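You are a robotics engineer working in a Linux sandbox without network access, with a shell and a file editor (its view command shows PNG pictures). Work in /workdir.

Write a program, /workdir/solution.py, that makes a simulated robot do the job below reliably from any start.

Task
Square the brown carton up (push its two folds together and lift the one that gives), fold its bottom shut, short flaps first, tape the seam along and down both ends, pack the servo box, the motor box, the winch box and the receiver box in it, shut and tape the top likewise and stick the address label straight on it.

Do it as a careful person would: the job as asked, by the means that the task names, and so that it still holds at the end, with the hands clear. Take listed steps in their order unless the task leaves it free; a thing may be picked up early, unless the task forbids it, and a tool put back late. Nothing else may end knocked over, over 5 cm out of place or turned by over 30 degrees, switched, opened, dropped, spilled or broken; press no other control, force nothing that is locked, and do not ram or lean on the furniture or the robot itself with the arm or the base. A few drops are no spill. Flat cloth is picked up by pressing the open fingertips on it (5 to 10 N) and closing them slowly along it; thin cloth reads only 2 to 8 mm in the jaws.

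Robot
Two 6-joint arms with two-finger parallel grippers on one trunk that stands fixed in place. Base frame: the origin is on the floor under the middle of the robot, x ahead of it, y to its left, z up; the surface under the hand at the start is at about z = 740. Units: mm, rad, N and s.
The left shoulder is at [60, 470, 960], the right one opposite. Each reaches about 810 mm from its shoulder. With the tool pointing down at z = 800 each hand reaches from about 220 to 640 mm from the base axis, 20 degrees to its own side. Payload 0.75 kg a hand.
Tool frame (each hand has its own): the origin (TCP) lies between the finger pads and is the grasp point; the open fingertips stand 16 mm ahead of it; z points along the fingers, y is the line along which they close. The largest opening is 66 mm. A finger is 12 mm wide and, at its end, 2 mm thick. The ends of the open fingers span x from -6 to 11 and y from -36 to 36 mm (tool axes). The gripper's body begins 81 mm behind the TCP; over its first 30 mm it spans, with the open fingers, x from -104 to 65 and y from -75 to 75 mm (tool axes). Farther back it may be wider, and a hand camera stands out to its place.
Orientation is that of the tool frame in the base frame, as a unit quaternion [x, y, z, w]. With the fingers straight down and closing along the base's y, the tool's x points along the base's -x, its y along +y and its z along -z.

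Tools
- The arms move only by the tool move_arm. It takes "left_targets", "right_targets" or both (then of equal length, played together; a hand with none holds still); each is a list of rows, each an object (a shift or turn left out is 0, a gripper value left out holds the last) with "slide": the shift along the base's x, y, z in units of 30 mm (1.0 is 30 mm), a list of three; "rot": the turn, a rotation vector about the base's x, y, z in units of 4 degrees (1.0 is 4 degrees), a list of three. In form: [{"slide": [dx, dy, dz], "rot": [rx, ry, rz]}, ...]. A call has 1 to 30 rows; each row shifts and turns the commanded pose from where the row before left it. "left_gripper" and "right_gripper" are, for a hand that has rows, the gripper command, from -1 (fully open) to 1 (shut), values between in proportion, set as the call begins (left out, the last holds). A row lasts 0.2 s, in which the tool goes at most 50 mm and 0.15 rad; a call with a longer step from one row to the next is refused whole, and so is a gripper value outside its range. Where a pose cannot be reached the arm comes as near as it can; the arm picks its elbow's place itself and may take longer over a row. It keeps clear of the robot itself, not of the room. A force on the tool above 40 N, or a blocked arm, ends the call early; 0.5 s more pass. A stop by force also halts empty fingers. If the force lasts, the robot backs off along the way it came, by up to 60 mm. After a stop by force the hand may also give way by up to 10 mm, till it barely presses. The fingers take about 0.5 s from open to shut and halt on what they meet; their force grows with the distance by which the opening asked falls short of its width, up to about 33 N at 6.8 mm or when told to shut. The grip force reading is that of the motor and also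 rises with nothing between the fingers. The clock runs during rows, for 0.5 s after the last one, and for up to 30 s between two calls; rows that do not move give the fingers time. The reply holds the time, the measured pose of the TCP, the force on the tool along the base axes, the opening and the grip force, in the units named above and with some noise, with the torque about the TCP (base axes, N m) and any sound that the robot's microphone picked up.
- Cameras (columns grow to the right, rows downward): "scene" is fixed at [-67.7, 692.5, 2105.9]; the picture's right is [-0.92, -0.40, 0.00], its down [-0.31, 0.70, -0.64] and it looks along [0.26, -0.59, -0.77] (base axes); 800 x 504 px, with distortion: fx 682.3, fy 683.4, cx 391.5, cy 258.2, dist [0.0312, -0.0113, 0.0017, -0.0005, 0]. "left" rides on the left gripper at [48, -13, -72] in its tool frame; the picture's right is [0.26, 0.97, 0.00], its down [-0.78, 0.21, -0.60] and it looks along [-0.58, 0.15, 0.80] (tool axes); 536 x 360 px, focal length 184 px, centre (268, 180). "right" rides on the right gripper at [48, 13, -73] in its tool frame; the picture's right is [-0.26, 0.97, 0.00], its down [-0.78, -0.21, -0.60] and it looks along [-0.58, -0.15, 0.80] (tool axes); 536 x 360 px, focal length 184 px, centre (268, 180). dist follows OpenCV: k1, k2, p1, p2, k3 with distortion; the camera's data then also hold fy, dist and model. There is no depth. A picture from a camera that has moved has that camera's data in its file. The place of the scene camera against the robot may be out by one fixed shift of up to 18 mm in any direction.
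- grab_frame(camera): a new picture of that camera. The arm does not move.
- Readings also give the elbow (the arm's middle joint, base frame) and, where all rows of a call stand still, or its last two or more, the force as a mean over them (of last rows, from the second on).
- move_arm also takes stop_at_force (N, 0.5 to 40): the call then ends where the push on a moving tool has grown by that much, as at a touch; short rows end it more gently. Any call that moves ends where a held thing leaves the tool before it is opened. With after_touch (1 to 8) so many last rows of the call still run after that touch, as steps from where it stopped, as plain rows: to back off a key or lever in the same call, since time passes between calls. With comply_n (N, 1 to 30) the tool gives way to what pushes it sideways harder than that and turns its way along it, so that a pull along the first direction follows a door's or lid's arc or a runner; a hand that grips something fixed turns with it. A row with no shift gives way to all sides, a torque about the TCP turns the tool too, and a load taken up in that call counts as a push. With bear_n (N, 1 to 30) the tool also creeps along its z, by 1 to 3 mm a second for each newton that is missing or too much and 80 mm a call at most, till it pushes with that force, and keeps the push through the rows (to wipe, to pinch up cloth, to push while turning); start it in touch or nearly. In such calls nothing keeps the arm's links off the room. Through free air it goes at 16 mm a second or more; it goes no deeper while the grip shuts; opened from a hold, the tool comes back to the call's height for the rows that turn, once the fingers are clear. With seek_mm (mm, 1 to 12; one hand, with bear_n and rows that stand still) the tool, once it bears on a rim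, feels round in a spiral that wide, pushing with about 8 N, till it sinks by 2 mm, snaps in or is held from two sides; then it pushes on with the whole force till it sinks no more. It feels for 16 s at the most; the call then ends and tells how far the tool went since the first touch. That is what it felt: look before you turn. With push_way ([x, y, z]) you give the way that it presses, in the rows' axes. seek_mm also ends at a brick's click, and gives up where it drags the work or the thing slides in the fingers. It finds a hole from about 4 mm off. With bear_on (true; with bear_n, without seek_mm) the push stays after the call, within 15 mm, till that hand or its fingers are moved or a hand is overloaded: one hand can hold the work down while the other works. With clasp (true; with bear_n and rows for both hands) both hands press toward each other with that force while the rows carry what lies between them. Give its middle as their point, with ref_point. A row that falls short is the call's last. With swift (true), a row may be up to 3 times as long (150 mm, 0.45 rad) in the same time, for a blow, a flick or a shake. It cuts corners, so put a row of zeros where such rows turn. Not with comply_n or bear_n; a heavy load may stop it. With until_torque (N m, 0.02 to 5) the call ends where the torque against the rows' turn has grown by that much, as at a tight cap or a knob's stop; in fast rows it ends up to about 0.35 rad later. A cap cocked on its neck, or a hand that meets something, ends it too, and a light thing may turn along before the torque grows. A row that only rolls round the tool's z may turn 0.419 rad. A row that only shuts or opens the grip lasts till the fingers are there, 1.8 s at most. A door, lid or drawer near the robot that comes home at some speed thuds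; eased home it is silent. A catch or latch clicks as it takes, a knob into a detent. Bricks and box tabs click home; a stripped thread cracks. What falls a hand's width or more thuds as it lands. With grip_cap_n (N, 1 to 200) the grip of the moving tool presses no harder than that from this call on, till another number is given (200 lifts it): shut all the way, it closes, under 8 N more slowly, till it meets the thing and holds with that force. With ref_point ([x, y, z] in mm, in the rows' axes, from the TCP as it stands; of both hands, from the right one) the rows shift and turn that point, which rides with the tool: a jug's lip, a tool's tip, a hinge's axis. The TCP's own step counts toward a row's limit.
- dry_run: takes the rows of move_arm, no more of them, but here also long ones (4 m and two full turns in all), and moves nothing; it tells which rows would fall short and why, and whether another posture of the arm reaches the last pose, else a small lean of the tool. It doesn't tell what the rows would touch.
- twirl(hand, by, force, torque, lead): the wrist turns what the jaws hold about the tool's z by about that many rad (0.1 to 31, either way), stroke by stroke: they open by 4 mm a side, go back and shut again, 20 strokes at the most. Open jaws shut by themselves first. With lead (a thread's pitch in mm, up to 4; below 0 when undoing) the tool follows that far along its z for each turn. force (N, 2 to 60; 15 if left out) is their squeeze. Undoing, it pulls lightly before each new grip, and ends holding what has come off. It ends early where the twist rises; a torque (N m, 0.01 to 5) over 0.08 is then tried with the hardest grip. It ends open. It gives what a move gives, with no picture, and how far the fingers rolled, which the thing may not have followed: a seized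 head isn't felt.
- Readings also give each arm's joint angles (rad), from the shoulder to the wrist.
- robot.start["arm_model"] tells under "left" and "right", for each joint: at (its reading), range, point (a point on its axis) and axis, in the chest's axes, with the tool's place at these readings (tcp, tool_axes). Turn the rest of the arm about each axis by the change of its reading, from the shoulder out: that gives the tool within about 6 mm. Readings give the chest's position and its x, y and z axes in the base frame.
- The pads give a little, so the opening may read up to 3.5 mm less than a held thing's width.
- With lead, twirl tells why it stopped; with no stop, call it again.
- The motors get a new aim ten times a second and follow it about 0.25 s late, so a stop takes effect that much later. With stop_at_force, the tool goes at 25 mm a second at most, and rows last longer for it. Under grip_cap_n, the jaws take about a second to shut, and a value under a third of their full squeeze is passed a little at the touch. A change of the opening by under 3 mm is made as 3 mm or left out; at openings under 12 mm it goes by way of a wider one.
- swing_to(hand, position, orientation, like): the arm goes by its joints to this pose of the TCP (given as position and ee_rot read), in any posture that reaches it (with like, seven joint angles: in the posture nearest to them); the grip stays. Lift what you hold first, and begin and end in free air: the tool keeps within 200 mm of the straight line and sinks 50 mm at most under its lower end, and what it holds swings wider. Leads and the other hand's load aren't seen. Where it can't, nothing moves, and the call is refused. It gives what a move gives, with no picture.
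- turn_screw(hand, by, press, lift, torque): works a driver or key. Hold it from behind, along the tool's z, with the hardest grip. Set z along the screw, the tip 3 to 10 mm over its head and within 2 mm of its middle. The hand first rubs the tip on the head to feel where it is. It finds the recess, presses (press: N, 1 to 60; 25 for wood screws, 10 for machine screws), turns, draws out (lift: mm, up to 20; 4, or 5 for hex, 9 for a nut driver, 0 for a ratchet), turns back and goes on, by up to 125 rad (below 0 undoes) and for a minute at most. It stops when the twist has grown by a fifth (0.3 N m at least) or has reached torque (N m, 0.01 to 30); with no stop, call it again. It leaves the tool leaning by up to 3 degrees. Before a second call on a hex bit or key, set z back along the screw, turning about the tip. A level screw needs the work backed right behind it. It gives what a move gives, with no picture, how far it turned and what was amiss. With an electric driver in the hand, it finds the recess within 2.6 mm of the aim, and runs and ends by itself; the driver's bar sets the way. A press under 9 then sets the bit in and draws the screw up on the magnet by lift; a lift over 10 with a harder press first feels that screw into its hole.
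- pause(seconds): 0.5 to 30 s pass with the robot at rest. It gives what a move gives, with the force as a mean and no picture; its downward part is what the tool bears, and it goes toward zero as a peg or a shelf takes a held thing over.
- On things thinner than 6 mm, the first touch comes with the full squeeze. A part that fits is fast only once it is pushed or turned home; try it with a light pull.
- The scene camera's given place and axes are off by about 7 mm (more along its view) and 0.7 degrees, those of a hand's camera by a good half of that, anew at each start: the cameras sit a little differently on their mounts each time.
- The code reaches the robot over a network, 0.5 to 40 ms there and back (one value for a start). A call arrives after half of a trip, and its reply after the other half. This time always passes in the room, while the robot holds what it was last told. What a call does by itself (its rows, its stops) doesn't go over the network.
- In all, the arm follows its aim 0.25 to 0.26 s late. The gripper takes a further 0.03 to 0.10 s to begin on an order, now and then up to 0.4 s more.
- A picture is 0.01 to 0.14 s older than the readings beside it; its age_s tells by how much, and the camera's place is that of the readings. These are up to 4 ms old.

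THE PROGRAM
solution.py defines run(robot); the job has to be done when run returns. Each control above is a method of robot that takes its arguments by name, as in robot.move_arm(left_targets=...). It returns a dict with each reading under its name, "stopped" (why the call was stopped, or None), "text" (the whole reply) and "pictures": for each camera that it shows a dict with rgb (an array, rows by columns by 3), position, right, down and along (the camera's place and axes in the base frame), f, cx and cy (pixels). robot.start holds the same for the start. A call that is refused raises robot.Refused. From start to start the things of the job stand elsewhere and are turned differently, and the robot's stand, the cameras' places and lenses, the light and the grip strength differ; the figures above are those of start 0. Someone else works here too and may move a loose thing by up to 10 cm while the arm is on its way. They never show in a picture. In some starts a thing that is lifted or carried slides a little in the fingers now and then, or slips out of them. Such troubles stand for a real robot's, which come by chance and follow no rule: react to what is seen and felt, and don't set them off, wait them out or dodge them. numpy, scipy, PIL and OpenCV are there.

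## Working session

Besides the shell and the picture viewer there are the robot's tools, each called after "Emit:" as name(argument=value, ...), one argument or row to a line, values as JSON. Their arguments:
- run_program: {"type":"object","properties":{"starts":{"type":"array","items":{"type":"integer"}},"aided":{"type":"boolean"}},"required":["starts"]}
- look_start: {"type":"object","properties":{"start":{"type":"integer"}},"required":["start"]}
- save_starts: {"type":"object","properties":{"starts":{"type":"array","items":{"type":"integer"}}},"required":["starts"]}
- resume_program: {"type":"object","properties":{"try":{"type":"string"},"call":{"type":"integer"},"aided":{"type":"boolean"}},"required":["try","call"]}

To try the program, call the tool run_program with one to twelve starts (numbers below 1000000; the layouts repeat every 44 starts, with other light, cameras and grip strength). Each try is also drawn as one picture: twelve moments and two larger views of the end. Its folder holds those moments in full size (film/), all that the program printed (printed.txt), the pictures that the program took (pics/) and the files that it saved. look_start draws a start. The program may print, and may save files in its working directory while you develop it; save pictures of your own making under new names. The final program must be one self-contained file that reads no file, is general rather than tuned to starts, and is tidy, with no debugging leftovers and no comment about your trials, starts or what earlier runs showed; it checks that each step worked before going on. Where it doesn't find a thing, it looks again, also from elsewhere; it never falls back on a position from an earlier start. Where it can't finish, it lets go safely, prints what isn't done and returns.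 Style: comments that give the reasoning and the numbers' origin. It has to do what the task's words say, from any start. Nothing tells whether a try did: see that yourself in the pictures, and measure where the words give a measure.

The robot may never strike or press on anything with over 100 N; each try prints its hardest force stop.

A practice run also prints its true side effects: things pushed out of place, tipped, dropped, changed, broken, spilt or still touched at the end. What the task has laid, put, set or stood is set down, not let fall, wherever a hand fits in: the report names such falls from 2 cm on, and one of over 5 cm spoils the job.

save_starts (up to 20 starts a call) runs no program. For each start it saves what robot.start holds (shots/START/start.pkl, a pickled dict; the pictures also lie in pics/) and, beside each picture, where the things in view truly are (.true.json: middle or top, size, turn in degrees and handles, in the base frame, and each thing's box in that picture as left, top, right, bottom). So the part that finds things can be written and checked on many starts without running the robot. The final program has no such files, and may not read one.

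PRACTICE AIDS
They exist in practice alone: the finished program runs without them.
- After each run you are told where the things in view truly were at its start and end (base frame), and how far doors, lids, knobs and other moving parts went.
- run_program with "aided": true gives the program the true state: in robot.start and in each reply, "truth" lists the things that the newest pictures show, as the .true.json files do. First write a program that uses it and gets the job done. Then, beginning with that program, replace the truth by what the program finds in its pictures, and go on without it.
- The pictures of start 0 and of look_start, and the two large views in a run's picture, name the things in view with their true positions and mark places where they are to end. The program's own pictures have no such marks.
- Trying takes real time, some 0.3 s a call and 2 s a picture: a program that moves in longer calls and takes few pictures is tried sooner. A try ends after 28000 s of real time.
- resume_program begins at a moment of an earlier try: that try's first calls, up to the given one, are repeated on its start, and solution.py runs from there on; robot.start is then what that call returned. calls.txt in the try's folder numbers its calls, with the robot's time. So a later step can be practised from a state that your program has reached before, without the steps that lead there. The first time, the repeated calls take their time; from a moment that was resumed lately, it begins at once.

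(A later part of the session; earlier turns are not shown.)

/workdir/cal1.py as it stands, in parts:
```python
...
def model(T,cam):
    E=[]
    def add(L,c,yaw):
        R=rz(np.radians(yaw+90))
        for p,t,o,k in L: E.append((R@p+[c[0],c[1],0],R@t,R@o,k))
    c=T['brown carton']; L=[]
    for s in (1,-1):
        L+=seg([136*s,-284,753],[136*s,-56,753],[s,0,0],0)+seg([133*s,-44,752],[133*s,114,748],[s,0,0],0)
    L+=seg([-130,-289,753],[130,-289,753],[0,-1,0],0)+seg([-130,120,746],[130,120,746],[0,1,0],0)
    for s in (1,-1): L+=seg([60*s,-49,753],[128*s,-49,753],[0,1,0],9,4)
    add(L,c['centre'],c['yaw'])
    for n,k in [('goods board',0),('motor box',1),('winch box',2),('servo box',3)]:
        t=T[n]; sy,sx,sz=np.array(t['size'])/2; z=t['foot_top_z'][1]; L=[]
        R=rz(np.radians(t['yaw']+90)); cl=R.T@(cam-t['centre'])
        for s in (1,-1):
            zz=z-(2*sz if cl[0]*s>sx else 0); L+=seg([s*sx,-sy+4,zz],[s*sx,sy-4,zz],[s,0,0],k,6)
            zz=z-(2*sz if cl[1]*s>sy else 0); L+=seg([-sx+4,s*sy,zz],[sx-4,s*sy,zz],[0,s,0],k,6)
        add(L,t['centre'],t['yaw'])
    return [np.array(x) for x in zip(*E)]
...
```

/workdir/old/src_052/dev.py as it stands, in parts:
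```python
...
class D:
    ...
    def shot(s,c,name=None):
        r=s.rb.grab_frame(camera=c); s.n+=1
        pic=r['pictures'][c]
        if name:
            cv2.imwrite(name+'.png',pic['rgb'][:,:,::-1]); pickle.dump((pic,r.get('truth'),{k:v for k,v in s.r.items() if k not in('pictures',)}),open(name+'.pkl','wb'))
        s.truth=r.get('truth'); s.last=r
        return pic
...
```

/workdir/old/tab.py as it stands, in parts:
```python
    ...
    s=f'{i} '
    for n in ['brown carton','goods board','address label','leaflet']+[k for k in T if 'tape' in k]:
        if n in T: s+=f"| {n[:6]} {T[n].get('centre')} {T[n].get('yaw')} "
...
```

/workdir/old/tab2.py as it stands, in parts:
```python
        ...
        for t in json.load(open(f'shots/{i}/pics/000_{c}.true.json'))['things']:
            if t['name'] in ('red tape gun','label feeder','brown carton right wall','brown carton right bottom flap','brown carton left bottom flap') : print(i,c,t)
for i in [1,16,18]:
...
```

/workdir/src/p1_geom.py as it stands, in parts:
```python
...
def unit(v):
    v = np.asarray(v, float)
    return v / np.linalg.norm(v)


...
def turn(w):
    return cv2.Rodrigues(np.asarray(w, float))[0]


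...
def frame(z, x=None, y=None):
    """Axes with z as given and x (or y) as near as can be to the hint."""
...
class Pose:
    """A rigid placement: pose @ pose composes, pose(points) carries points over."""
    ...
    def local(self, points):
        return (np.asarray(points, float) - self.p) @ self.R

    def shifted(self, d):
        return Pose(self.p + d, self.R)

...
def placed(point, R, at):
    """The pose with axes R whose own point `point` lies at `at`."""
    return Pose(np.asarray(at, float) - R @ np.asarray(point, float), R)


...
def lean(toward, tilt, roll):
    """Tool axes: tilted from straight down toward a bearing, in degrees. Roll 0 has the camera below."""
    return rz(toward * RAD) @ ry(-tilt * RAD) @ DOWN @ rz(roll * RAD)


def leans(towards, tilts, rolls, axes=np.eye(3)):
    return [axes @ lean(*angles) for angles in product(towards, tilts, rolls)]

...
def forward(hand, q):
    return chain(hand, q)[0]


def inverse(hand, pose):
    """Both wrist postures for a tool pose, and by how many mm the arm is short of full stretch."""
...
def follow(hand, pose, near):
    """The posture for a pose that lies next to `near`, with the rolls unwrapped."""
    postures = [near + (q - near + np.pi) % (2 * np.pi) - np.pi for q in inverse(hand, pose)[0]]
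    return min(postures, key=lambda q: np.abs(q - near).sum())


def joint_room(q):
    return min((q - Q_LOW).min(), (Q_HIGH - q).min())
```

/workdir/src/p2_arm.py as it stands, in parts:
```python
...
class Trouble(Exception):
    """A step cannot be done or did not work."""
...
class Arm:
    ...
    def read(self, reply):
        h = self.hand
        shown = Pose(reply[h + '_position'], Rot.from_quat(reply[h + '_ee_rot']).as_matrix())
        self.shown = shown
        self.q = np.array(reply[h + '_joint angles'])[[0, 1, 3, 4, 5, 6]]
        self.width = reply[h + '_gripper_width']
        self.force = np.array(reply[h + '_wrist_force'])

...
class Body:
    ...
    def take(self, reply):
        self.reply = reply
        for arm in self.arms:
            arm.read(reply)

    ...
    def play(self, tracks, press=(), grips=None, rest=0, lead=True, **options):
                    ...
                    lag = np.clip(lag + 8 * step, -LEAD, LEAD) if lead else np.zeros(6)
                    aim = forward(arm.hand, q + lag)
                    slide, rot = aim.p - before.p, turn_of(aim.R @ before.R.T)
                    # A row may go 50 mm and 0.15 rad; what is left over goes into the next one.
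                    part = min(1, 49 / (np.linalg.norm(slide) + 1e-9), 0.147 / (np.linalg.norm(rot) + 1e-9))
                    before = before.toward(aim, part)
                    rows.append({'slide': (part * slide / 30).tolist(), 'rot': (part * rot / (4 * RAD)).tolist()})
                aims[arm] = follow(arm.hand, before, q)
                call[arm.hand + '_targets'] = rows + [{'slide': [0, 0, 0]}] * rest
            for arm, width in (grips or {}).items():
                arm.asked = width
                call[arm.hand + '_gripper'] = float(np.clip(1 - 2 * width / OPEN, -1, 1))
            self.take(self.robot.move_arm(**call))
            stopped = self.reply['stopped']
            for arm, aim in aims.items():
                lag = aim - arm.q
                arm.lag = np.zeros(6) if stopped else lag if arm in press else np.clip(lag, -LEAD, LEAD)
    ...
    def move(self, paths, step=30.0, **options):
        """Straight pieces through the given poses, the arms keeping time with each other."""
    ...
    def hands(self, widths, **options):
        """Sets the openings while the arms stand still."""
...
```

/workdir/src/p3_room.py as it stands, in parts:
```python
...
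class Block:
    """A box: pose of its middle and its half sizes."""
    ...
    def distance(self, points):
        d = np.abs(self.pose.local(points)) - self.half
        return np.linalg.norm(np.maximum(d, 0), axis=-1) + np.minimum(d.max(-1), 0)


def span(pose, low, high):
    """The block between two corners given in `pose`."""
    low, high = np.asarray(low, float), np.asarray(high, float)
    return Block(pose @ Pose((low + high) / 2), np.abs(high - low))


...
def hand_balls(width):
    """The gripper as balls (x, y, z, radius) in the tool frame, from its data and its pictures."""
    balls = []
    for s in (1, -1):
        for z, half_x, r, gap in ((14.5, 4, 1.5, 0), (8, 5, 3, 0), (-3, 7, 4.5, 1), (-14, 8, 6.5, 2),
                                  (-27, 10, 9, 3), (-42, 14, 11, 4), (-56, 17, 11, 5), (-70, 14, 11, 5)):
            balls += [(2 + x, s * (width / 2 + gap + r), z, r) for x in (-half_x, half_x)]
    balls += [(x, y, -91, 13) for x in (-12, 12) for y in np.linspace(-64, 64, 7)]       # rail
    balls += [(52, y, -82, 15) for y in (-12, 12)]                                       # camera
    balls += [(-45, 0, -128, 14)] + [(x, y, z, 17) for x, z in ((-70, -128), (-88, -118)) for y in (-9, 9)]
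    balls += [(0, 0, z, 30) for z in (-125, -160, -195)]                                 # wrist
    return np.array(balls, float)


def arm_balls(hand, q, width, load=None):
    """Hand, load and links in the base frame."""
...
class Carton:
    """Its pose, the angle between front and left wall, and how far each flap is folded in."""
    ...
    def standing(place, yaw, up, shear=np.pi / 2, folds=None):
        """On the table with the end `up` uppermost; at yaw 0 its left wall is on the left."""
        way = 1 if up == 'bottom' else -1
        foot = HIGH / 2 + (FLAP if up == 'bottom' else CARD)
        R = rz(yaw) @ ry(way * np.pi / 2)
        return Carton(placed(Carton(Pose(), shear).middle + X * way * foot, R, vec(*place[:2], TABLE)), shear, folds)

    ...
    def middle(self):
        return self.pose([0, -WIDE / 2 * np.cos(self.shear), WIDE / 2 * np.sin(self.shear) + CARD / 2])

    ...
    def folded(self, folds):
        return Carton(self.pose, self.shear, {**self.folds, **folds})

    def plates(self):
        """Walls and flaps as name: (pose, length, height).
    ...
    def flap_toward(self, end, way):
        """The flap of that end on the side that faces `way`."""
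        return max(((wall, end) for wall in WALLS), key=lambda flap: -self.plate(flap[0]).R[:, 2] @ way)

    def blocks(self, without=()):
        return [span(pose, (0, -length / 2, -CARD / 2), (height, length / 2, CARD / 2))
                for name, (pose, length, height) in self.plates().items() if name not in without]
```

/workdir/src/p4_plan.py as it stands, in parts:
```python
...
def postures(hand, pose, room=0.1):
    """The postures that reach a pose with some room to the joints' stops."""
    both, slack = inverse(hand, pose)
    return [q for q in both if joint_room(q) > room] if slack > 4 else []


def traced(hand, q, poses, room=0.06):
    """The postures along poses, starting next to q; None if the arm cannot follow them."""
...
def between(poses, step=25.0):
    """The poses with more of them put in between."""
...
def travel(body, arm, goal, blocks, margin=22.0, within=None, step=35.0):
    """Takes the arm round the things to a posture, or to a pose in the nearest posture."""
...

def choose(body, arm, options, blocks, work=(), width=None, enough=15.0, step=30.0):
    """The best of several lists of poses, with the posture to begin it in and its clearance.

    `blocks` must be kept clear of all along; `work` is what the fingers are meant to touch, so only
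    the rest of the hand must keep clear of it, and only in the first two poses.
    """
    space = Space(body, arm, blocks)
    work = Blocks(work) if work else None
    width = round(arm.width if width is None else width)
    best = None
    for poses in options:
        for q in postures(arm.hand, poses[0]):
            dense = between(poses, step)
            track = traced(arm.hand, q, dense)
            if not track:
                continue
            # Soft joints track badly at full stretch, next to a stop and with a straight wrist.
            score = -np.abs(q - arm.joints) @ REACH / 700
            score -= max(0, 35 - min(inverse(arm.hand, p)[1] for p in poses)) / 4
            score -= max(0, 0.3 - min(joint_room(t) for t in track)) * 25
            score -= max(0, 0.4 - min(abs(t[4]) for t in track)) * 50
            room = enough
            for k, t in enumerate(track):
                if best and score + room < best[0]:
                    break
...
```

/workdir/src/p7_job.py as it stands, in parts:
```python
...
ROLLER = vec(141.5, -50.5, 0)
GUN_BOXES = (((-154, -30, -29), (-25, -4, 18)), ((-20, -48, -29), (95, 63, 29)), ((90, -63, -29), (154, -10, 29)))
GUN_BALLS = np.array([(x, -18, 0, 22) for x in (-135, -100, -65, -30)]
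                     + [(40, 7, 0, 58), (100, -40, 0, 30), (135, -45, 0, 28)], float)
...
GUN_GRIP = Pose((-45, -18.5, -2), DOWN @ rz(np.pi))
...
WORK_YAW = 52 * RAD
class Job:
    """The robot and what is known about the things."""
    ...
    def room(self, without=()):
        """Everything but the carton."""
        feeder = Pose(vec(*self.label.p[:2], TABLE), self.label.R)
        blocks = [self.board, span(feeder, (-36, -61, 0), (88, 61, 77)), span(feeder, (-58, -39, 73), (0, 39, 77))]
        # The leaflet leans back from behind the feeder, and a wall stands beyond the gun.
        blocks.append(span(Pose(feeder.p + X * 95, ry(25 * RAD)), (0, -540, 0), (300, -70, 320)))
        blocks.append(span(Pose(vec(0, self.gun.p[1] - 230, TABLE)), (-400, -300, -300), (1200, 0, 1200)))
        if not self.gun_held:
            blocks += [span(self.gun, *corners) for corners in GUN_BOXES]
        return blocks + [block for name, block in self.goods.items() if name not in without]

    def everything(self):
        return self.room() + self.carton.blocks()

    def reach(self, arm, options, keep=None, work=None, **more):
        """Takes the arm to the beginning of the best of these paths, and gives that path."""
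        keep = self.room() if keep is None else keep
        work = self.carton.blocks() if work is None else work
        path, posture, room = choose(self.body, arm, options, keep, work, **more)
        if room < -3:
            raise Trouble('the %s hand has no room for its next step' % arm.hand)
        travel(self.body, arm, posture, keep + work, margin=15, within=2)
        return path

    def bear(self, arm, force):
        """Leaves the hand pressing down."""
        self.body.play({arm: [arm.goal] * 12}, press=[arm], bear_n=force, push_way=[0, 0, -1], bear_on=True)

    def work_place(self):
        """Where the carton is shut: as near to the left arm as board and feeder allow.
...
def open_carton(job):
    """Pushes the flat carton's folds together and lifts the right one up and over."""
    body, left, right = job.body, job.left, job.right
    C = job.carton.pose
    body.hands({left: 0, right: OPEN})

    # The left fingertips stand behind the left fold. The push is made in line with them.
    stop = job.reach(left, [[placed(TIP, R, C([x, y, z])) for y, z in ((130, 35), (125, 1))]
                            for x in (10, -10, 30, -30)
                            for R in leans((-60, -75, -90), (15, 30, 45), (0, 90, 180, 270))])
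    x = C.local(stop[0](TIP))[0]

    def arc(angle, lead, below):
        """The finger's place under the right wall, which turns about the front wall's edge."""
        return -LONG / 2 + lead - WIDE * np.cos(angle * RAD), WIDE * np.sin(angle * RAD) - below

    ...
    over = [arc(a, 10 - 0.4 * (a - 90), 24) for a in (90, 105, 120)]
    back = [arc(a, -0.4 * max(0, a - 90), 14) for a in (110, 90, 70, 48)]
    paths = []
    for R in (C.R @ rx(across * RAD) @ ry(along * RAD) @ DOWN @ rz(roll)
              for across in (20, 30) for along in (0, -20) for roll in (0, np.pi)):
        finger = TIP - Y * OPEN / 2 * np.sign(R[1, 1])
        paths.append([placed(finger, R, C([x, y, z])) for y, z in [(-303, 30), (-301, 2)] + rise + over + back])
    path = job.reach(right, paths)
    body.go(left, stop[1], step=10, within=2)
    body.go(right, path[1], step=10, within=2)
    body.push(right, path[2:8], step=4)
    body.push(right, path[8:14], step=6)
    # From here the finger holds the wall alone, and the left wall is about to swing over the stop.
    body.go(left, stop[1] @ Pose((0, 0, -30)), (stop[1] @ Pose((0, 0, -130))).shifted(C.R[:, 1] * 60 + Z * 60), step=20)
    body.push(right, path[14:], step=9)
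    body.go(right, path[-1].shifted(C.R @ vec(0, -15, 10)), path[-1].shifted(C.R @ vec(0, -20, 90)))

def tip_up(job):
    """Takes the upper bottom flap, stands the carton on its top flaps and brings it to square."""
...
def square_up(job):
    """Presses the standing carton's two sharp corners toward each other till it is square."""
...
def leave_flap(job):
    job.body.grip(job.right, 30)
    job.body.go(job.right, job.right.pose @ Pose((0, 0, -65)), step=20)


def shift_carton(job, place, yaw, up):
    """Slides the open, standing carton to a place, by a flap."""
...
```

```bash
cd /workdir; cat >> src/p7_job.py <<'E'


def on_short(side, angle, reach, along, off=3.0):
    """A point `off` outside a short flap that is folded by `angle`, in the rim's frame."""
    c, s = np.cos(angle * RAD), np.sin(angle * RAD)
    return vec(side * (LONG / 2 - reach * s + off * c), along, -CARD + reach * c + off * s)


def on_long(side, angle, reach, along, off=3.0):
    c, s = np.cos(angle * RAD), np.sin(angle * RAD)
    return vec(along, side * (WIDE / 2 - reach * s + off * c), reach * c + off * s)


def fold_shut(job, end):
    """Folds the four upper flaps and leaves the left hand pressing across the seam.

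    Every flap springs back when let go, and the carton slides at a touch. So the short flaps are
    pushed against each other, and each flap is held till the next one lies on it.
    """
    body, left, right = job.body, job.left, job.right
    carton = job.carton
    K = carton.rim
    shorts = [carton.flap_toward(end, side * K.R[:, 0]) for side in (-1, 1)]
    longs = [carton.flap_toward(end, side * K.R[:, 1]) for side in (1, -1)]
    angles = (0, 15, 30, 45, 60, 75, 91)
    body.hands({left: 0, right: OPEN})

    # The right jaws are open: the outer finger folds its flap, then both go down between the
    # two flaps' edges and keep them down. They end to one side, clear of the first long flap.
    paths = []
    for tilt in (0, 15, 25):
        def pose(angle, point, finger):
            R = K.R @ rx(tilt * max(0, 1 - angle / 60) * RAD) @ frame(-Z, x=Y)
            return placed(TIP + Y * finger, R, K(point))
        paths.append([pose(0, on_short(1, 0, r, -25, 30), 34) for r in (110, 68)]
                     + [pose(a, on_short(1, a, 68 + a / 15, -25 - 17 * np.clip(a / 45 - 1, 0, 1)), 34) for a in angles]
                     + [pose(90, (x, -42, z), 0) for x, z in ((3, -6), (0, -16), (0, -24))])
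    wedge = job.reach(right, paths)
    push = job.reach(left, [[placed(TIP, R, K(on_short(-1, 0, 64, -25, 45)))]
                            + [placed(TIP, R, K(on_short(-1, a, 64 - a / 7, -25))) for a in angles]
                            for R in leans((0, -12, -25), (45, 55, 65, 72), (0, 90, 180, 270), K.R)],
                     job.room() + carton.blocks(without=shorts))
    body.go(right, wedge[1], step=12, within=2)
    body.move({left: push[1:], right: wedge[2:-3]}, step=7)
    body.go(right, *wedge[-3:], step=5)
    body.go(left, push[-1].shifted(K.R @ vec(-15, 0, 20)), placed(TIP, push[0].R, K([-175, -25, 60])), step=14)
    job.carton = carton.folded({flap: np.pi / 2 for flap in shorts})
    job.see_carton()

    K = job.carton.rim
    push = job.reach(left, [[placed(TIP, R, K(on_long(1, 0, 64, x, 40)))]
                            + [placed(TIP, R, K(on_long(1, a, 64, x))) for a in angles]
                            for x in (-75, -90) for R in leans((-25, -40, -55), (45, 55, 65), (0, 180), K.R)],
                     job.room() + job.carton.blocks(without=longs[:1]))
    body.go(left, *push[1:-2], step=7)
    body.push(left, push[-2:], step=7)
    job.bear(left, 14)
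    body.go(right, right.pose.shifted(Z * 135), step=15)
    job.carton = job.carton.folded({longs[0]: np.pi / 2})
    job.see_carton()

    # The second long flap is pushed nearly in line with the left fingers, or the carton would turn.
    K = job.carton.rim
    x = K.local(left.pose(TIP))[0] + 50
    paths = []
    for side, tilt in product((1, -1), (0, 15)):
        def pose(angle, point, finger):
            R = K.R @ rx(tilt * max(0, 1 - angle / 60) * RAD) @ frame(-Z, x=X * side)
            return placed(TIP + Y * finger * side, R, K(point))
        paths.append([pose(0, on_long(-1, 0, r, x, 22), 34) for r in (115, 68)]
                     + [pose(a, on_long(-1, a, 68, x), 34) for a in angles[:-1]] + [pose(90, (x, 12, -2), 0)])
    path = job.reach(right, paths)
    body.go(right, *path[1:-2], step=7)
    body.push(right, path[-2:], step=7)
    body.go(left, left.pose.shifted(Z * 55), step=12)
    job.carton = job.carton.folded({longs[1]: np.pi / 2})
    job.see_carton()

    K = job.carton.rim
    body.hands({left: 60})
    hold = job.reach(left, [[placed(TIP, R, K([-92, 0, z])) for z in (35, 7)]
                            for R in leans((-15, -28, -40), (35, 45, 55, 65), (0, 180), K.R)], job.everything(), [])
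    body.go(left, hold[1], step=8, within=2)
    job.bear(left, 16)
    body.go(right, right.pose.shifted(Z * 110), step=15)


def take_gun(job):
    body, right = job.body, job.right
    # The wrist's roll has a gap just where this grip falls; a gun that is taken askew turns into line.
    grips = [job.gun @ Pose(GUN_GRIP.p, rz(askew * RAD) @ GUN_GRIP.R) for askew in (0, 4, -4, 8, -8, 12, -12)]
    grip = next((g for g in grips if postures('right', g) and postures('right', g.shifted(Z * 60))), grips[0])
    body.hands({right: 50})
    travel(body, right, grip.shifted(Z * 60), job.everything(), margin=15, within=2)
    body.go(right, grip, step=10, within=2)
    if not 17 < body.grip(right, 0) < 26:
        raise Trouble('the tape gun is not in the jaws')
    job.gun, job.gun_held = grip @ GUN_GRIP.inv(), True
    right.load = np.column_stack([GUN_GRIP.local(GUN_BALLS[:, :3]), GUN_BALLS[:, 3]])
    body.go(right, grip.shifted(Z * 30), step=6)
    body.go(right, grip.shifted(Z * 110), step=15)


def return_gun(job):
    body, right = job.body, job.right
    grip = job.gun @ GUN_GRIP
    travel(body, right, grip.shifted(Z * 70), job.everything(), margin=15, within=2)
    body.go(right, grip.shifted(Z * 8), step=12, within=2)
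    body.push(right, [grip.shifted(-Z * 4)], step=3)
    body.grip(right, 50)
    job.gun_held, right.load = False, None
    body.go(right, grip.shifted(Z * 90), step=15)


def run_tape(job):
    """One strip: up the right end, along the seam and down the left end."""
    body, left, right = job.body, job.left, job.right
    K = job.carton.rim
    end, top = LONG / 2 + CARD + 12, 14.5      # where the roller's middle is when it touches

    def gun(angle, x, z):
        """The tool's pose with the roller at (x, z) and the gun pointing `angle` down from the seam."""
        return placed(ROLLER, K.R @ ry(angle * RAD) @ rx(np.pi / 2), K([x, 0, z])) @ GUN_GRIP

    def roll(way, force, *path, step=7):
        body.push(right, path, step=step, bear_n=force, push_way=(K.R @ way).tolist())
        job.note('roll')

    start = job.reach(right, [[gun(130, end + 45, -70), gun(130, end + 28, -70)]],
                      beyond=[gun(130, end, top), gun(75, 100, top), gun(75, -end, top), gun(38, -end, -60)])
    body.go(right, gun(130, end + 3, -70), step=10, within=2)
    roll(-X, 4, *[gun(130, end, -70)] * 4, gun(130, end, -8), step=5)
    roll(unit((-1, 0, -1)), 4, gun(125, end - 4, 8), gun(105, end - 14, top), step=5)
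    roll(-Z, 7, gun(78, 100, top), gun(75, -5, top))

    # The tape now holds the flaps. The left hand makes way, and holds the carton beside the seam.
    body.go(left, left.pose.shifted(Z * 60), step=15)
    body.hands({left: 50})
    hold = job.reach(left, [[placed(TIP, R, K([x, 60, z])) for z in (35, 7)] for x in (-70, -50)
                            for R in leans((-60, -75), (55, 65), (0, 180), K.R)], job.everything(), [])
    body.go(left, hold[1], step=8, within=2)
    job.bear(left, 20)
    roll(-Z, 7, gun(75, 16 - end, top))
    roll(unit((1, 0, -1)), 4, gun(60, 5 - end, top - 3), gun(38, -end, -3), step=5)
    roll(X, 3, gun(38, -end, -30), step=5)
    roll(X, 3, gun(38, -end, -62), step=5)
    job.note('far')
    for a in (48, 56, 64):
        roll(X, 3, gun(a, -end, -62), step=5)
E
python3 - <<'E'
s=open('/workdir/src/p4_plan.py').read()
s=s.replace("def choose(body, arm, options, blocks, work=(), width=None, enough=15.0, step=30.0):","def choose(body, arm, options, blocks, work=(), beyond=(), enough=15.0, step=30.0):")
s=s.replace('''the first two poses.
''','''the first two poses. Poses `beyond`
    the path's end need only be within reach.
''').replace("    width = round(arm.width if width is None else width)\n","    width = round(arm.width)\n")
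s=s.replace("            if not track:\n                continue\n","            if not track or not traced(arm.hand, track[-1], between([poses[-1], *beyond], step)):\n                continue\n")
open('/workdir/src/p4_plan.py','w').write(s)
E
cat > src/lib.py <<'E'
# development loader and harness: all parts in one namespace
import glob as _g, os as _o, pickle, time, sys, re as _re, copy as _copy
for _f in sorted(_g.glob('/workdir/src/p[0-9]*.py')):
    exec(compile(open(_f).read(), _f, 'exec'), globals())
np.set_printoptions(precision=1, suppress=True, linewidth=170)
OFFS={1:{'right':[-0.83,1.17,-1.28,1.17,2.34,-2.11],'left':[-1.23,-0.33,-0.03,2.79,0.33,0.36]},
      5:{'right':[-0.73,-1.26,1.22,2.45,-1.4,1.3],'left':[0.54,0.81,-0.94,-2.27,0.45,-0.82]}}
def load(f): return pickle.load(open(f,'rb'))
TR={}; FRESH={}
class Spy:
    """counts calls, keeps the truth, prints odd lines"""
    def __init__(s,robot,n=0): s.r=robot; s.n=n; s.start=robot.start; s.Refused=robot.Refused; s.see(robot.start)
    def see(s,r):
        FRESH.clear(); FRESH.update({t['name']:t for t in r.get('truth',[])}); TR.update(FRESH)
    def __getattr__(s,k):
        def f(**a):
            s.n+=1; r=getattr(s.r,k)(**a); s.see(r)
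            if k!='grab_frame':
                for l in r.get('text','').split('\n'):
                    if l.strip() and not l.startswith(('left','right','chest','time_s','stops so far')): print(f'   >>{s.n}',l[:200],flush=True)
            return r
        return f
def tfit(T):
    W={n.split()[2]:t for n,t in T.items() if n.endswith('wall')}
    th=[t['now'] if w!='back' else 180-t['now'] for w,t in W.items()]
    th=(th[0] if th else TR['brown carton left wall']['now'])*RAD
    folds={(w,e):TR.get(f'brown carton {w} {e} flap',{'now':0})['now']*RAD for w in WALLS for e in ('top','bottom')}
    pl=Carton(Pose(),th,folds).plates(); A=[];B=[]
    for n,t in T.items():
        k=n.split()[2:]
        if n=='brown carton': key='front'
        elif n.endswith('wall'): key=k[0]
        elif n.endswith('flap'): key=(k[0],k[1])
        else: continue
        p,l,h=pl[key]; A.append(p([h/2,0,0])); B.append(t['centre'])
    A=np.array(A);B=np.array(B,float)
    if th<10*RAD: return Carton(tpose(TR['brown carton'],740),th,folds)
    R=Rot.align_vectors(B-B.mean(0),A-A.mean(0))[0].as_matrix()
    return Carton(Pose(B.mean(0)-R@A.mean(0),R),th,folds)
def tpose(t,z=None):
    c=np.array(t['centre'],float)
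    if z is not None: c[2]=z
    return Pose(c,rz((t['yaw']+90)*RAD))
def tblock(t): return Block(tpose(t),np.array(t['size'])[[1,0,2]])
def tall(job):
    T={}
    for c in ('scene','right','left'):
        job.body.robot.grab_frame(camera=c); T.update(FRESH)
        if sum(n.endswith('flap') for n in T)>=7: break
    return T
def cs(c): return f"C{c.middle.round().astype(int).tolist()} yaw {c.yaw/RAD:.0f} x{c.pose.R[:,0].round(2).tolist()} W{c.shear/RAD:.0f} "+' '.join(f'{k[0][0]}{k[1][0]}={v/RAD:.0f}' for k,v in c.folds.items() if abs(v)>1.5*RAD)
def true_carton(job):
    job.carton=tfit(tall(job)); print('  see',cs(job.carton),flush=True)
def note(job,tag):
    s=f'  {job.body.robot.n} {tag}'
    if job.gun_held:
        job.body.robot.grab_frame(camera='scene'); t=FRESH.get('red tape gun')
        if t:
            K=job.carton.rim; c=K.local(t['centre']); d=c-K.local(t['handles'][0])
            gx=unit(ry(np.arctan2(16.7,93))@d); gy=np.cross(-Y,gx)
            s+=f" roller {(c+141.5*gx-50.5*gy).round()} beta {np.arctan2(-gx[2],gx[0])/RAD:.0f} F{job.right.force.round()}"
        if sum(n.endswith('flap') for n in FRESH)>=3: s+=' '+cs(tfit(FRESH))
    print(s,flush=True)
Job.note=note
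def unlean(R):
    z=R[:,2]; az=np.arctan2(z[1],z[0])/RAD; t=np.arccos(np.clip(-z[2],-1,1))/RAD; M=lean(az,t,0).T@R
    return round(az),round(t),round(np.arctan2(M[1,0],M[0,0])/RAD)
_choose=choose
def choose(body,arm,*a,**k):
    t=time.time(); r=_choose(body,arm,*a,**k)
    print('  ',arm.hand,'room',round(r[2]),unlean(r[0][0].R),'slack',round(min(inverse(arm.hand,p)[1] for p in r[0])),'q5',round(r[1][4],1),f'{time.time()-t:.1f}s',flush=True); return r
def shot(job,c,name):
    pic=job.body.robot.grab_frame(camera=c)['pictures'][c]; cv2.imwrite(name+'.png',pic['rgb'][:,:,::-1])
    pickle.dump((pic,dict(FRESH),{k:v for k,v in job.body.reply.items() if k!='pictures'}),open(name+'.pkl','wb')); return pic
def campose(pic): return Pose(pic['position'],np.column_stack([pic['right'],pic['down'],pic['along']]))
def rectify(pic,cam,plane,x0,x1,y0,y1,s=3,step=20):
    u,v=np.meshgrid(np.arange(x0,x1,1/s),np.arange(y1,y0,-1/s))
    P=cam.local(plane(np.stack([u,v,0*u],-1)))
    z=np.where(P[...,2]>1,P[...,2],1e-3)
    m=cv2.remap(np.ascontiguousarray(pic['rgb'][:,:,::-1]),(pic['f']*P[...,0]/z+pic['cx']).astype('f4'),(pic['f']*P[...,1]/z+pic['cy']).astype('f4'),cv2.INTER_CUBIC)
    o=m.copy()
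    for x in range(int(np.ceil(x0/step))*step,int(x1),step): cv2.line(o,(int((x-x0)*s),0),(int((x-x0)*s),9999),(0,255,0),1); cv2.putText(m,str(x),(int((x-x0)*s),12),0,.4,(0,255,255))
    for y in range(int(np.ceil(y0/step))*step,int(y1),step): cv2.line(o,(0,int((y1-y)*s)),(9999,int((y1-y)*s)),(0,255,0),1); cv2.putText(m,str(y),(0,int((y1-y)*s)),0,.4,(0,255,255))
    return cv2.addWeighted(m,.8,o,.2,0)
def save(job,tag):
    """checkpoint: the job's state, named after the call it follows"""
    body=job.body; r=body.robot
    body.take(r.pause(seconds=0.5)); body.robot=None; rep=body.reply; body.reply=None
    pickle.dump((job,dict(TR)),open(f'ck_{r.n}.pkl','wb')); body.robot=r; body.reply=rep
    print(f'== {tag}: call {r.n} t={rep["time_s"]}',flush=True)
def restore(robot,run,n):
    job,T=load(_g.glob(f'/workdir/runs/{run}_*/ck_{n}.pkl')[0]); TR.update(T)
    job.body.robot=Spy(robot,n); job.body.take(robot.start); return job
GOODS=('servo','motor','winch','receiver')
def truejob(robot,start=1):
    job=Job(Spy(robot))
    for a in job.body.arms: a.offset=np.array(OFFS[start][a.hand])*RAD; a.goal=a.pose
    TR.setdefault('red tape gun',dict(centre=[467,-516,769],yaw=4))
    t=TR['red tape gun']; job.gun=Pose(t['centre'],rz(t['yaw']*RAD))
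    job.board=tblock(TR['goods board']); job.label=tpose(TR['address label'])
    job.goods={n:tblock(TR[n+' box']) for n in GOODS}; job.carton=Carton(tpose(TR['brown carton'],740),2*RAD)
    return job
class Mock:
    """kinematic stand-in: perfect tracking, no physics"""
    class Refused(Exception): pass
    def __init__(s,q=None):
        s.q={'left':vec(0.981,0.712,0.579,0,1.866,0.977),'right':vec(0.206,0.126,1.677,0,1.349,0.202)}
        LEAD[:]=0; s.q.update(q or {}); s.w={'left':66.,'right':66.}; s.t=0; s.n=0; s.start=s.reply(); s.shut=0
    def reply(s):
        r={'time_s':round(s.t,1),'stopped':None,'text':'','pictures':{}}
        for h in SIDE:
            P=forward(h,s.q[h]); r[h+'_position']=P.p; r[h+'_ee_rot']=Rot.from_matrix(P.R).as_quat()
            r[h+'_joint angles']=np.insert(s.q[h],2,0); r[h+'_gripper_width']=s.w[h]; r[h+'_wrist_force']=np.zeros(3)
        return r
    def move_arm(s,**k):
        s.n+=1
        for h in SIDE:
            rows=k.get(h+'_targets') or []
            P=forward(h,s.q[h])
            for row in rows:
                P=Pose(P.p+30*np.array(row.get('slide',[0,0,0])),turn(4*RAD*np.array(row.get('rot',[0,0,0]),float))@P.R)
                s.q[h]=follow(h,P,s.q[h])
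                if joint_room(s.q[h])<0 or inverse(h,P)[1]<0: print('  MOCK: out of reach',h,P.p,s.q[h].round(2))
            if h+'_gripper' in k: s.w[h]=max(s.shut if h=='right' else 0,(1-k[h+'_gripper'])*33)
        s.t+=.5+.2*max(len(k.get(h+'_targets') or []) for h in SIDE)
        return s.reply()
    def pause(s,seconds): s.t+=seconds; return s.reply()
def mockjob(cx,cy,dc=(0,0,0),dg=(20,-405,8)):
    job=Job(Mock()); job.label=Pose([cx+124,cy+230,815]); B=Pose([cx-55,cy+255,744.5])
    job.board=Block(B,(190,200,9)); job.gun=Pose([cx+dg[0],cy+dg[1],769],rz(dg[2]*RAD))
    job.goods={n:Block(B@Pose([x,y,4.5+s[2]/2]),s) for n,x,y,s in (('servo',-47,50,(48,66,32)),('motor',-47,-50,(44,68,40)),('winch',47,50,(46,64,36)),('receiver',47,-50,(44,60,24)))}
    job.carton=Carton(Pose([cx+dc[0],cy+dc[1],740],rz(dc[2]*RAD)),2*RAD)
    Job.see_carton=lambda s:None; Job.note=lambda s,t:None
    return job
def why(hand,q,width,blocks,minr=6,load=None):
    B=arm_balls(hand,q,width,load); B=B[B[:,3]>minr]; out=[]
    for i,k in enumerate(blocks):
        d=k.distance(B[:,:3])-B[:,3]; j=d.argmin(); out.append((round(d[j]),i,forward(hand,q).local(B[j,:3]).round().tolist()))
    return sorted(out,key=lambda o:o[0])[:2]
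E
cat > k3.py <<'E'
import sys; sys.path.insert(0,'/workdir/src'); from lib import *
import traceback
LAY=[(395,-148,(0,0,0),(72,-368,4)),(405,-234,(-55,-36,-5),(20,-405,8)),(495,-198,(-30,-17,11),(34,-392,10)),(395,-48,(0,0,0),(23,-360,12)),(495,-48,(-58,-41,4),(20,-405,8))]
for i in map(int,sys.argv[1]):
    job=mockjob(*LAY[i]); m=job.body.robot; print('LAYOUT',LAY[i],job.work_place())
    try:
        print('open'); open_carton(job); job.carton.shear=47*RAD
        print('tip'); tip_up(job); W=job.work_place(); W[1]=min(W[1],job.board.pose.p[1]-290); job.carton=Carton.standing(W,10*RAD,'bottom',60*RAD)
        job.body.grip(job.right,30); leave_flap(job)
        print('square'); square_up(job); job.carton=Carton.standing(W,10*RAD,'bottom')
        print('shift'); W=job.work_place(); shift_carton(job,W,WORK_YAW,'bottom'); job.carton=Carton.standing(W,WORK_YAW,'bottom')
        print('fold'); fold_shut(job,'bottom'); m.shut=22
        print('gun'); take_gun(job); run_tape(job)
        print('calls',m.n,'t',round(m.t))
    except Trouble as e: print('TROUBLE',e,traceback.extract_tb(e.__traceback__)[1].line)
E
python3 k3.py 01234
```

```text
LAYOUT (395, -148, (0, 0, 0), (72, -368, 4)) [ 345. -160.]
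open
   left room 15 (-90, 15, -90) slack 72 q5 0.9 0.1s
   right room 15 (90, 20, 90) slack 198 q5 0.7 0.1s
tip
   right room 15 (0, 63, -90) slack 95 q5 1.2 0.0s
square
   right room 15 (-80, 20, -180) slack 84 q5 1.7 0.0s
   left room 15 (-25, 55, 0) slack 92 q5 1.0 0.0s
shift
   right room 15 (73, 0, -27) slack 50 q5 1.7 0.1s
fold
TROUBLE the right arm has no posture for its next step wedge = job.reach(right, paths)
LAYOUT (405, -234, (-55, -36, -5), (20, -405, 8)) [ 355. -249.]
open
   left room 10 (-60, 30, 180) slack 44 q5 0.6 0.1s
   right room 15 (85, 20, 90) slack 299 q5 0.8 0.1s
tip
   right room 15 (-5, 63, -90) slack 132 q5 1.3 0.0s
square
   right room 15 (-80, 20, -180) slack 115 q5 1.6 0.0s
   left room 15 (-35, 55, 180) slack 38 q5 0.8 0.0s
shift
   right room 15 (73, 0, -27) slack 88 q5 1.6 0.1s
fold
   right room 15 (0, 0, 128) slack 120 q5 1.6 0.0s
   left room 14 (-63, 45, 90) slack 10 q5 0.7 0.3s
   left room 13 (-63, 45, 0) slack 38 q5 0.6 0.2s
   right room 5 (52, 15, 90) slack 177 q5 1.3 0.0s
   left room 14 (-53, 45, 180) slack 31 q5 0.8 0.0s
gun
   right room 15 (52, 90, 40) slack 156 q5 -1.3 0.0s
   left room 9 (-98, 55, 0) slack 46 q5 0.8 0.0s
calls 87 t 222
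LAYOUT (495, -198, (-30, -17, 11), (34, -392, 10)) [ 445. -213.]
open
   left room 6 (-75, 30, 180) slack 41 q5 0.7 0.2s
   right room -2 (54, 28, 47) slack 222 q5 0.7 0.1s
tip
   right room 15 (44, 67, 104) slack 78 q5 0.9 0.0s
square
   right room 15 (100, 20, 180) slack 44 q5 1.7 0.0s
   left room 15 (-35, 70, 0) slack 80 q5 0.7 0.0s
shift
   right room 15 (10, 0, 0) slack 45 q5 1.6 0.1s
fold
   right room 15 (0, 0, 128) slack 39 q5 1.7 0.0s
   left room 8 (-50, 55, 0) slack 33 q5 0.5 0.3s
   left room 13 (-63, 45, 0) slack 33 q5 0.7 0.2s
   right room 5 (52, 15, 90) slack 95 q5 1.3 0.0s
   left room 14 (-53, 45, 0) slack 33 q5 0.8 0.0s
gun
   right room 15 (52, 90, 40) slack 77 q5 -1.2 0.0s
   left room 9 (-98, 55, 180) slack 21 q5 1.0 0.0s
calls 84 t 212
LAYOUT (395, -48, (0, 0, 0), (23, -360, 12)) [ 345. -138.]
open
   left room 15 (-75, 15, -90) slack 117 q5 0.8 0.1s
   right room -33 (90, 20, 90) slack 91 q5 0.7 0.1s
TROUBLE the right hand has no room for its next step path = job.reach(right, paths)
LAYOUT (495, -48, (-58, -41, 4), (20, -405, 8)) [ 445. -140.]
open
   left room 15 (-75, 15, -90) slack 79 q5 0.9 0.1s
   right room 11 (58, 36, 59) slack 176 q5 0.6 0.1s
tip
   right room 15 (21, 64, -82) slack 22 q5 0.9 0.0s
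square
   right room 15 (100, 40, 0) slack 49 q5 1.6 0.0s
   left room 15 (-15, 55, 0) slack 88 q5 1.0 0.0s
shift
   right room 15 (-80, 20, -180) slack 48 q5 1.9 0.1s
fold
   right room 15 (52, 25, 180) slack 78 q5 1.2 0.0s
   left room 15 (-50, 45, 0) slack 70 q5 0.6 0.2s
   left room 13 (-63, 45, 0) slack 91 q5 0.6 0.3s
   right room 5 (52, 15, 90) slack 51 q5 1.3 0.0s
   left room 14 (-53, 45, 0) slack 96 q5 0.5 0.0s
gun
   right room 15 (52, 90, 40) slack 86 q5 -1.0 0.0s
   left room 9 (-98, 55, 180) slack 71 q5 0.9 0.0s
calls 86 t 221
```

```bash
cd /workdir; python3 - <<'E'
s=open('src/p7_job.py').read()
def rep(a,b):
    global s
    assert s.count(a)==1,(s.count(a),a); s=s.replace(a,b)
rep("""GUN_BOXES = (((-154, -30, -29), (-25, -4, 18)), ((-20, -48, -29), (95, 63, 29)), ((90, -63, -29), (154, -10, 29)))
""","""GUN_BLOCKS = ([span(Pose(), (-154, -30, -29), (-15, -4, 18)), span(Pose(), (60, -63, -29), (154, -10, 29))]
              + [Block(Pose((40, 7.5, 0), rz(k * np.pi / 4)), (106, 44, 58)) for k in range(4)])
""")
rep("blocks += [span(self.gun, *corners) for corners in GUN_BOXES]","blocks += [Block(self.gun @ part.pose, 2 * part.half) for part in GUN_BLOCKS]")
a=s.index('    def reach(self'); b=s.index('    def bear(self')
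s=s[:a]+'''    def plan(self, arm, options, keep=None, work=None, **more):
        """The best of these paths; see `choose`. The carton is the work unless told otherwise."""
        return choose(self.body, arm, options, self.room() if keep is None else keep,
                      self.carton.blocks() if work is None else work, **more)

    def enter(self, arm, plan):
        """Takes the arm to the beginning of a planned path, and gives that path."""
        path, posture, room = plan
        if room < -3:
            raise Trouble('the %s hand has no room for its next step' % arm.hand)
        travel(self.body, arm, posture, self.everything(), margin=15, within=2)
        return path

    def reach(self, arm, *options, **more):
        return self.enter(arm, self.plan(arm, *options, **more))

'''+s[b:]
a=s.index('    # The left fingertips stand behind'); b=s.index('    def arc(angle')
s=s[:a]+s[b:]
a=s.index('    paths = []\n    for R in (C.R @ rx(across'); b=s.index('    body.go(left, stop[1], step=10')
s=s[:a]+'''
    def plans(x):
        """The left fingertips stand behind the left fold, and the push is made in line with them."""
        stops = [[placed(TIP, R, C([x, y, z])) for y, z in ((130, 35), (125, 1))]
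                 for R in leans((-60, -75, -90), (15, 30, 45), (0, 90, 180, 270))]
        pushes = [[placed(TIP - Y * OPEN / 2 * np.sign(R[1, 1]), R, C([x, y, z]))
                   for y, z in [(-303, 30), (-301, 2)] + rise + over + back]
                  for R in (C.R @ rx(across * RAD) @ ry(along * RAD) @ DOWN @ rz(roll)
                            for across in (10, 20) for along in (0, -15, 15) for roll in (0, np.pi))]
        return job.plan(left, stops), job.plan(right, pushes)

    stop, path = max(map(plans, (0, 20, -20, 36, -36)), key=lambda both: min(10, both[0][2], both[1][2]))
    stop, path = job.enter(left, stop), job.enter(right, path)
'''+s[b:]
a=s.index("    # The right jaws are open: the outer"); b=s.index("    body.go(right, wedge[1], step=12")
s=s[:a]+'''    # The right jaws are open: the outer finger folds its flap, then both go down between the
    # two flaps' edges and keep them down. The line is as far from the first long flap as the
    # hand's camera allows.
    line, paths = -9, []
    for tilt in (0, 15, 25):
        def pose(angle, point, finger):
            R = K.R @ rx(tilt * max(0, 1 - angle / 60) * RAD) @ frame(-Z, x=-Y)
            return placed(TIP + Y * finger, R, K(point))
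        paths.append([pose(0, on_short(1, 0, r, line, 30), -34) for r in (110, 68)]
                     + [pose(a, on_short(1, a, 68 + a / 15, line), -34) for a in angles]
                     + [pose(90, (x, line, z), 0) for x, z in ((3, -6), (0, -16), (0, -24))])
    wedge = job.reach(right, paths)
    push = job.reach(left, [[placed(TIP, R, K(on_short(-1, 0, 64, line, 45)))]
                            + [placed(TIP, R, K(on_short(-1, a, 64 - a / 7, line))) for a in angles]
                            for R in leans((0, -12, -25), (45, 55, 65, 72), (0, 90, 180, 270), K.R)],
                     job.room() + carton.blocks(without=shorts))
'''+s[b:]
rep("K([-175, -25, 60])","K([-175, line, 60])")
rep("""    body.go(left, *push[1:-2], step=7)
    body.push(left, push[-2:], step=7)
    job.bear(left, 14)
    body.go(right, right.pose.shifted(Z * 135), step=15)
""","""    # Half folded, the long flap already lies over the short ones' corners and holds them.
    body.go(left, *push[1:5], step=7)
    body.go(right, right.pose.shifted(Z * 140), step=15, grips={right: 56})
    body.push(left, push[5:], step=7)
    job.bear(left, 14)
    body.hands({right: OPEN})
""")
rep("for a in angles]\n                            for x in (-75, -90)","for a in (0, 15, 32, 48, 62, 76, 91)]\n                            for x in (-75, -90)")
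open('src/p7_job.py','w').write(s)
E
grep -n "finger \* side\|TIP + Y" src/p7_job.py; python3 - <<'E'
import sys; sys.path.insert(0,'/workdir/src'); from lib import *
print(frame(-Z,x=-Y)[:,1], frame(-Z,x=X)[:,1], frame(-Z,x=-X)[:,1])
E
python3 k3.py 0234 | grep -v "room 1[0-9].*slack [3-9][0-9]\|room 1[0-9].*slack [0-9][0-9][0-9]"
```

```text
237:            return placed(TIP + Y * finger, R, K(point))
274:            return placed(TIP + Y * finger * side, R, K(point))
[-1.  0.  0.] [ 0. -1.  0.] [ 0.  1. -0.]
LAYOUT (395, -148, (0, 0, 0), (72, -368, 4)) [ 345. -160.]
open
tip
square
shift
fold
   right room 5 (0, 0, 38) slack 127 q5 1.6 0.0s
gun
   left room 9 (-98, 55, 180) slack 105 q5 0.8 0.0s
calls 88 t 219
LAYOUT (495, -198, (-30, -17, 11), (34, -392, 10)) [ 445. -213.]
open
   left room 6 (-75, 30, 180) slack 28 q5 0.8 0.0s
   right room -7 (44, 18, 34) slack 176 q5 0.6 0.1s
   left room 0 (-60, 30, -90) slack 25 q5 0.7 0.0s
   right room -11 (44, 18, 34) slack 158 q5 0.7 0.1s
   left room 6 (-75, 30, 180) slack 37 q5 0.7 0.1s
   right room 7 (44, 18, 34) slack 195 q5 0.6 0.1s
   left room -3 (-75, 45, 90) slack 48 q5 0.5 0.0s
   right room -12 (44, 18, 34) slack 143 q5 0.7 0.1s
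   left room 6 (-75, 30, 180) slack 43 q5 0.7 0.1s
tip
square
shift
fold
   left room 13 (-50, 45, 90) slack 14 q5 0.7 0.3s
   right room 5 (52, 15, 90) slack 95 q5 1.3 0.0s
gun
   left room 9 (-98, 55, 180) slack 21 q5 1.0 0.0s
calls 85 t 208
LAYOUT (395, -48, (0, 0, 0), (23, -360, 12)) [ 345. -138.]
open
   right room -12 (90, 10, 90) slack 84 q5 0.7 0.1s
   right room -21 (147, 18, 146) slack 32 q5 1.1 0.1s
   right room -22 (90, 10, 90) slack 60 q5 0.7 0.1s
tip
square
shift
fold
   right room 5 (0, 0, 38) slack 112 q5 1.6 0.0s
gun
   left room 9 (-98, 55, 180) slack 122 q5 0.8 0.0s
calls 89 t 222
LAYOUT (495, -48, (-58, -41, 4), (20, -405, 8)) [ 445. -140.]
open
   right room 0 (37, 18, 34) slack 97 q5 0.5 0.1s
tip
   right room 15 (21, 64, -82) slack 22 q5 0.9 0.0s
square
shift
fold
   right room 5 (52, 15, 90) slack 51 q5 1.3 0.0s
gun
   left room 9 (-98, 55, 180) slack 71 q5 0.9 0.0s
calls 86 t 215
```

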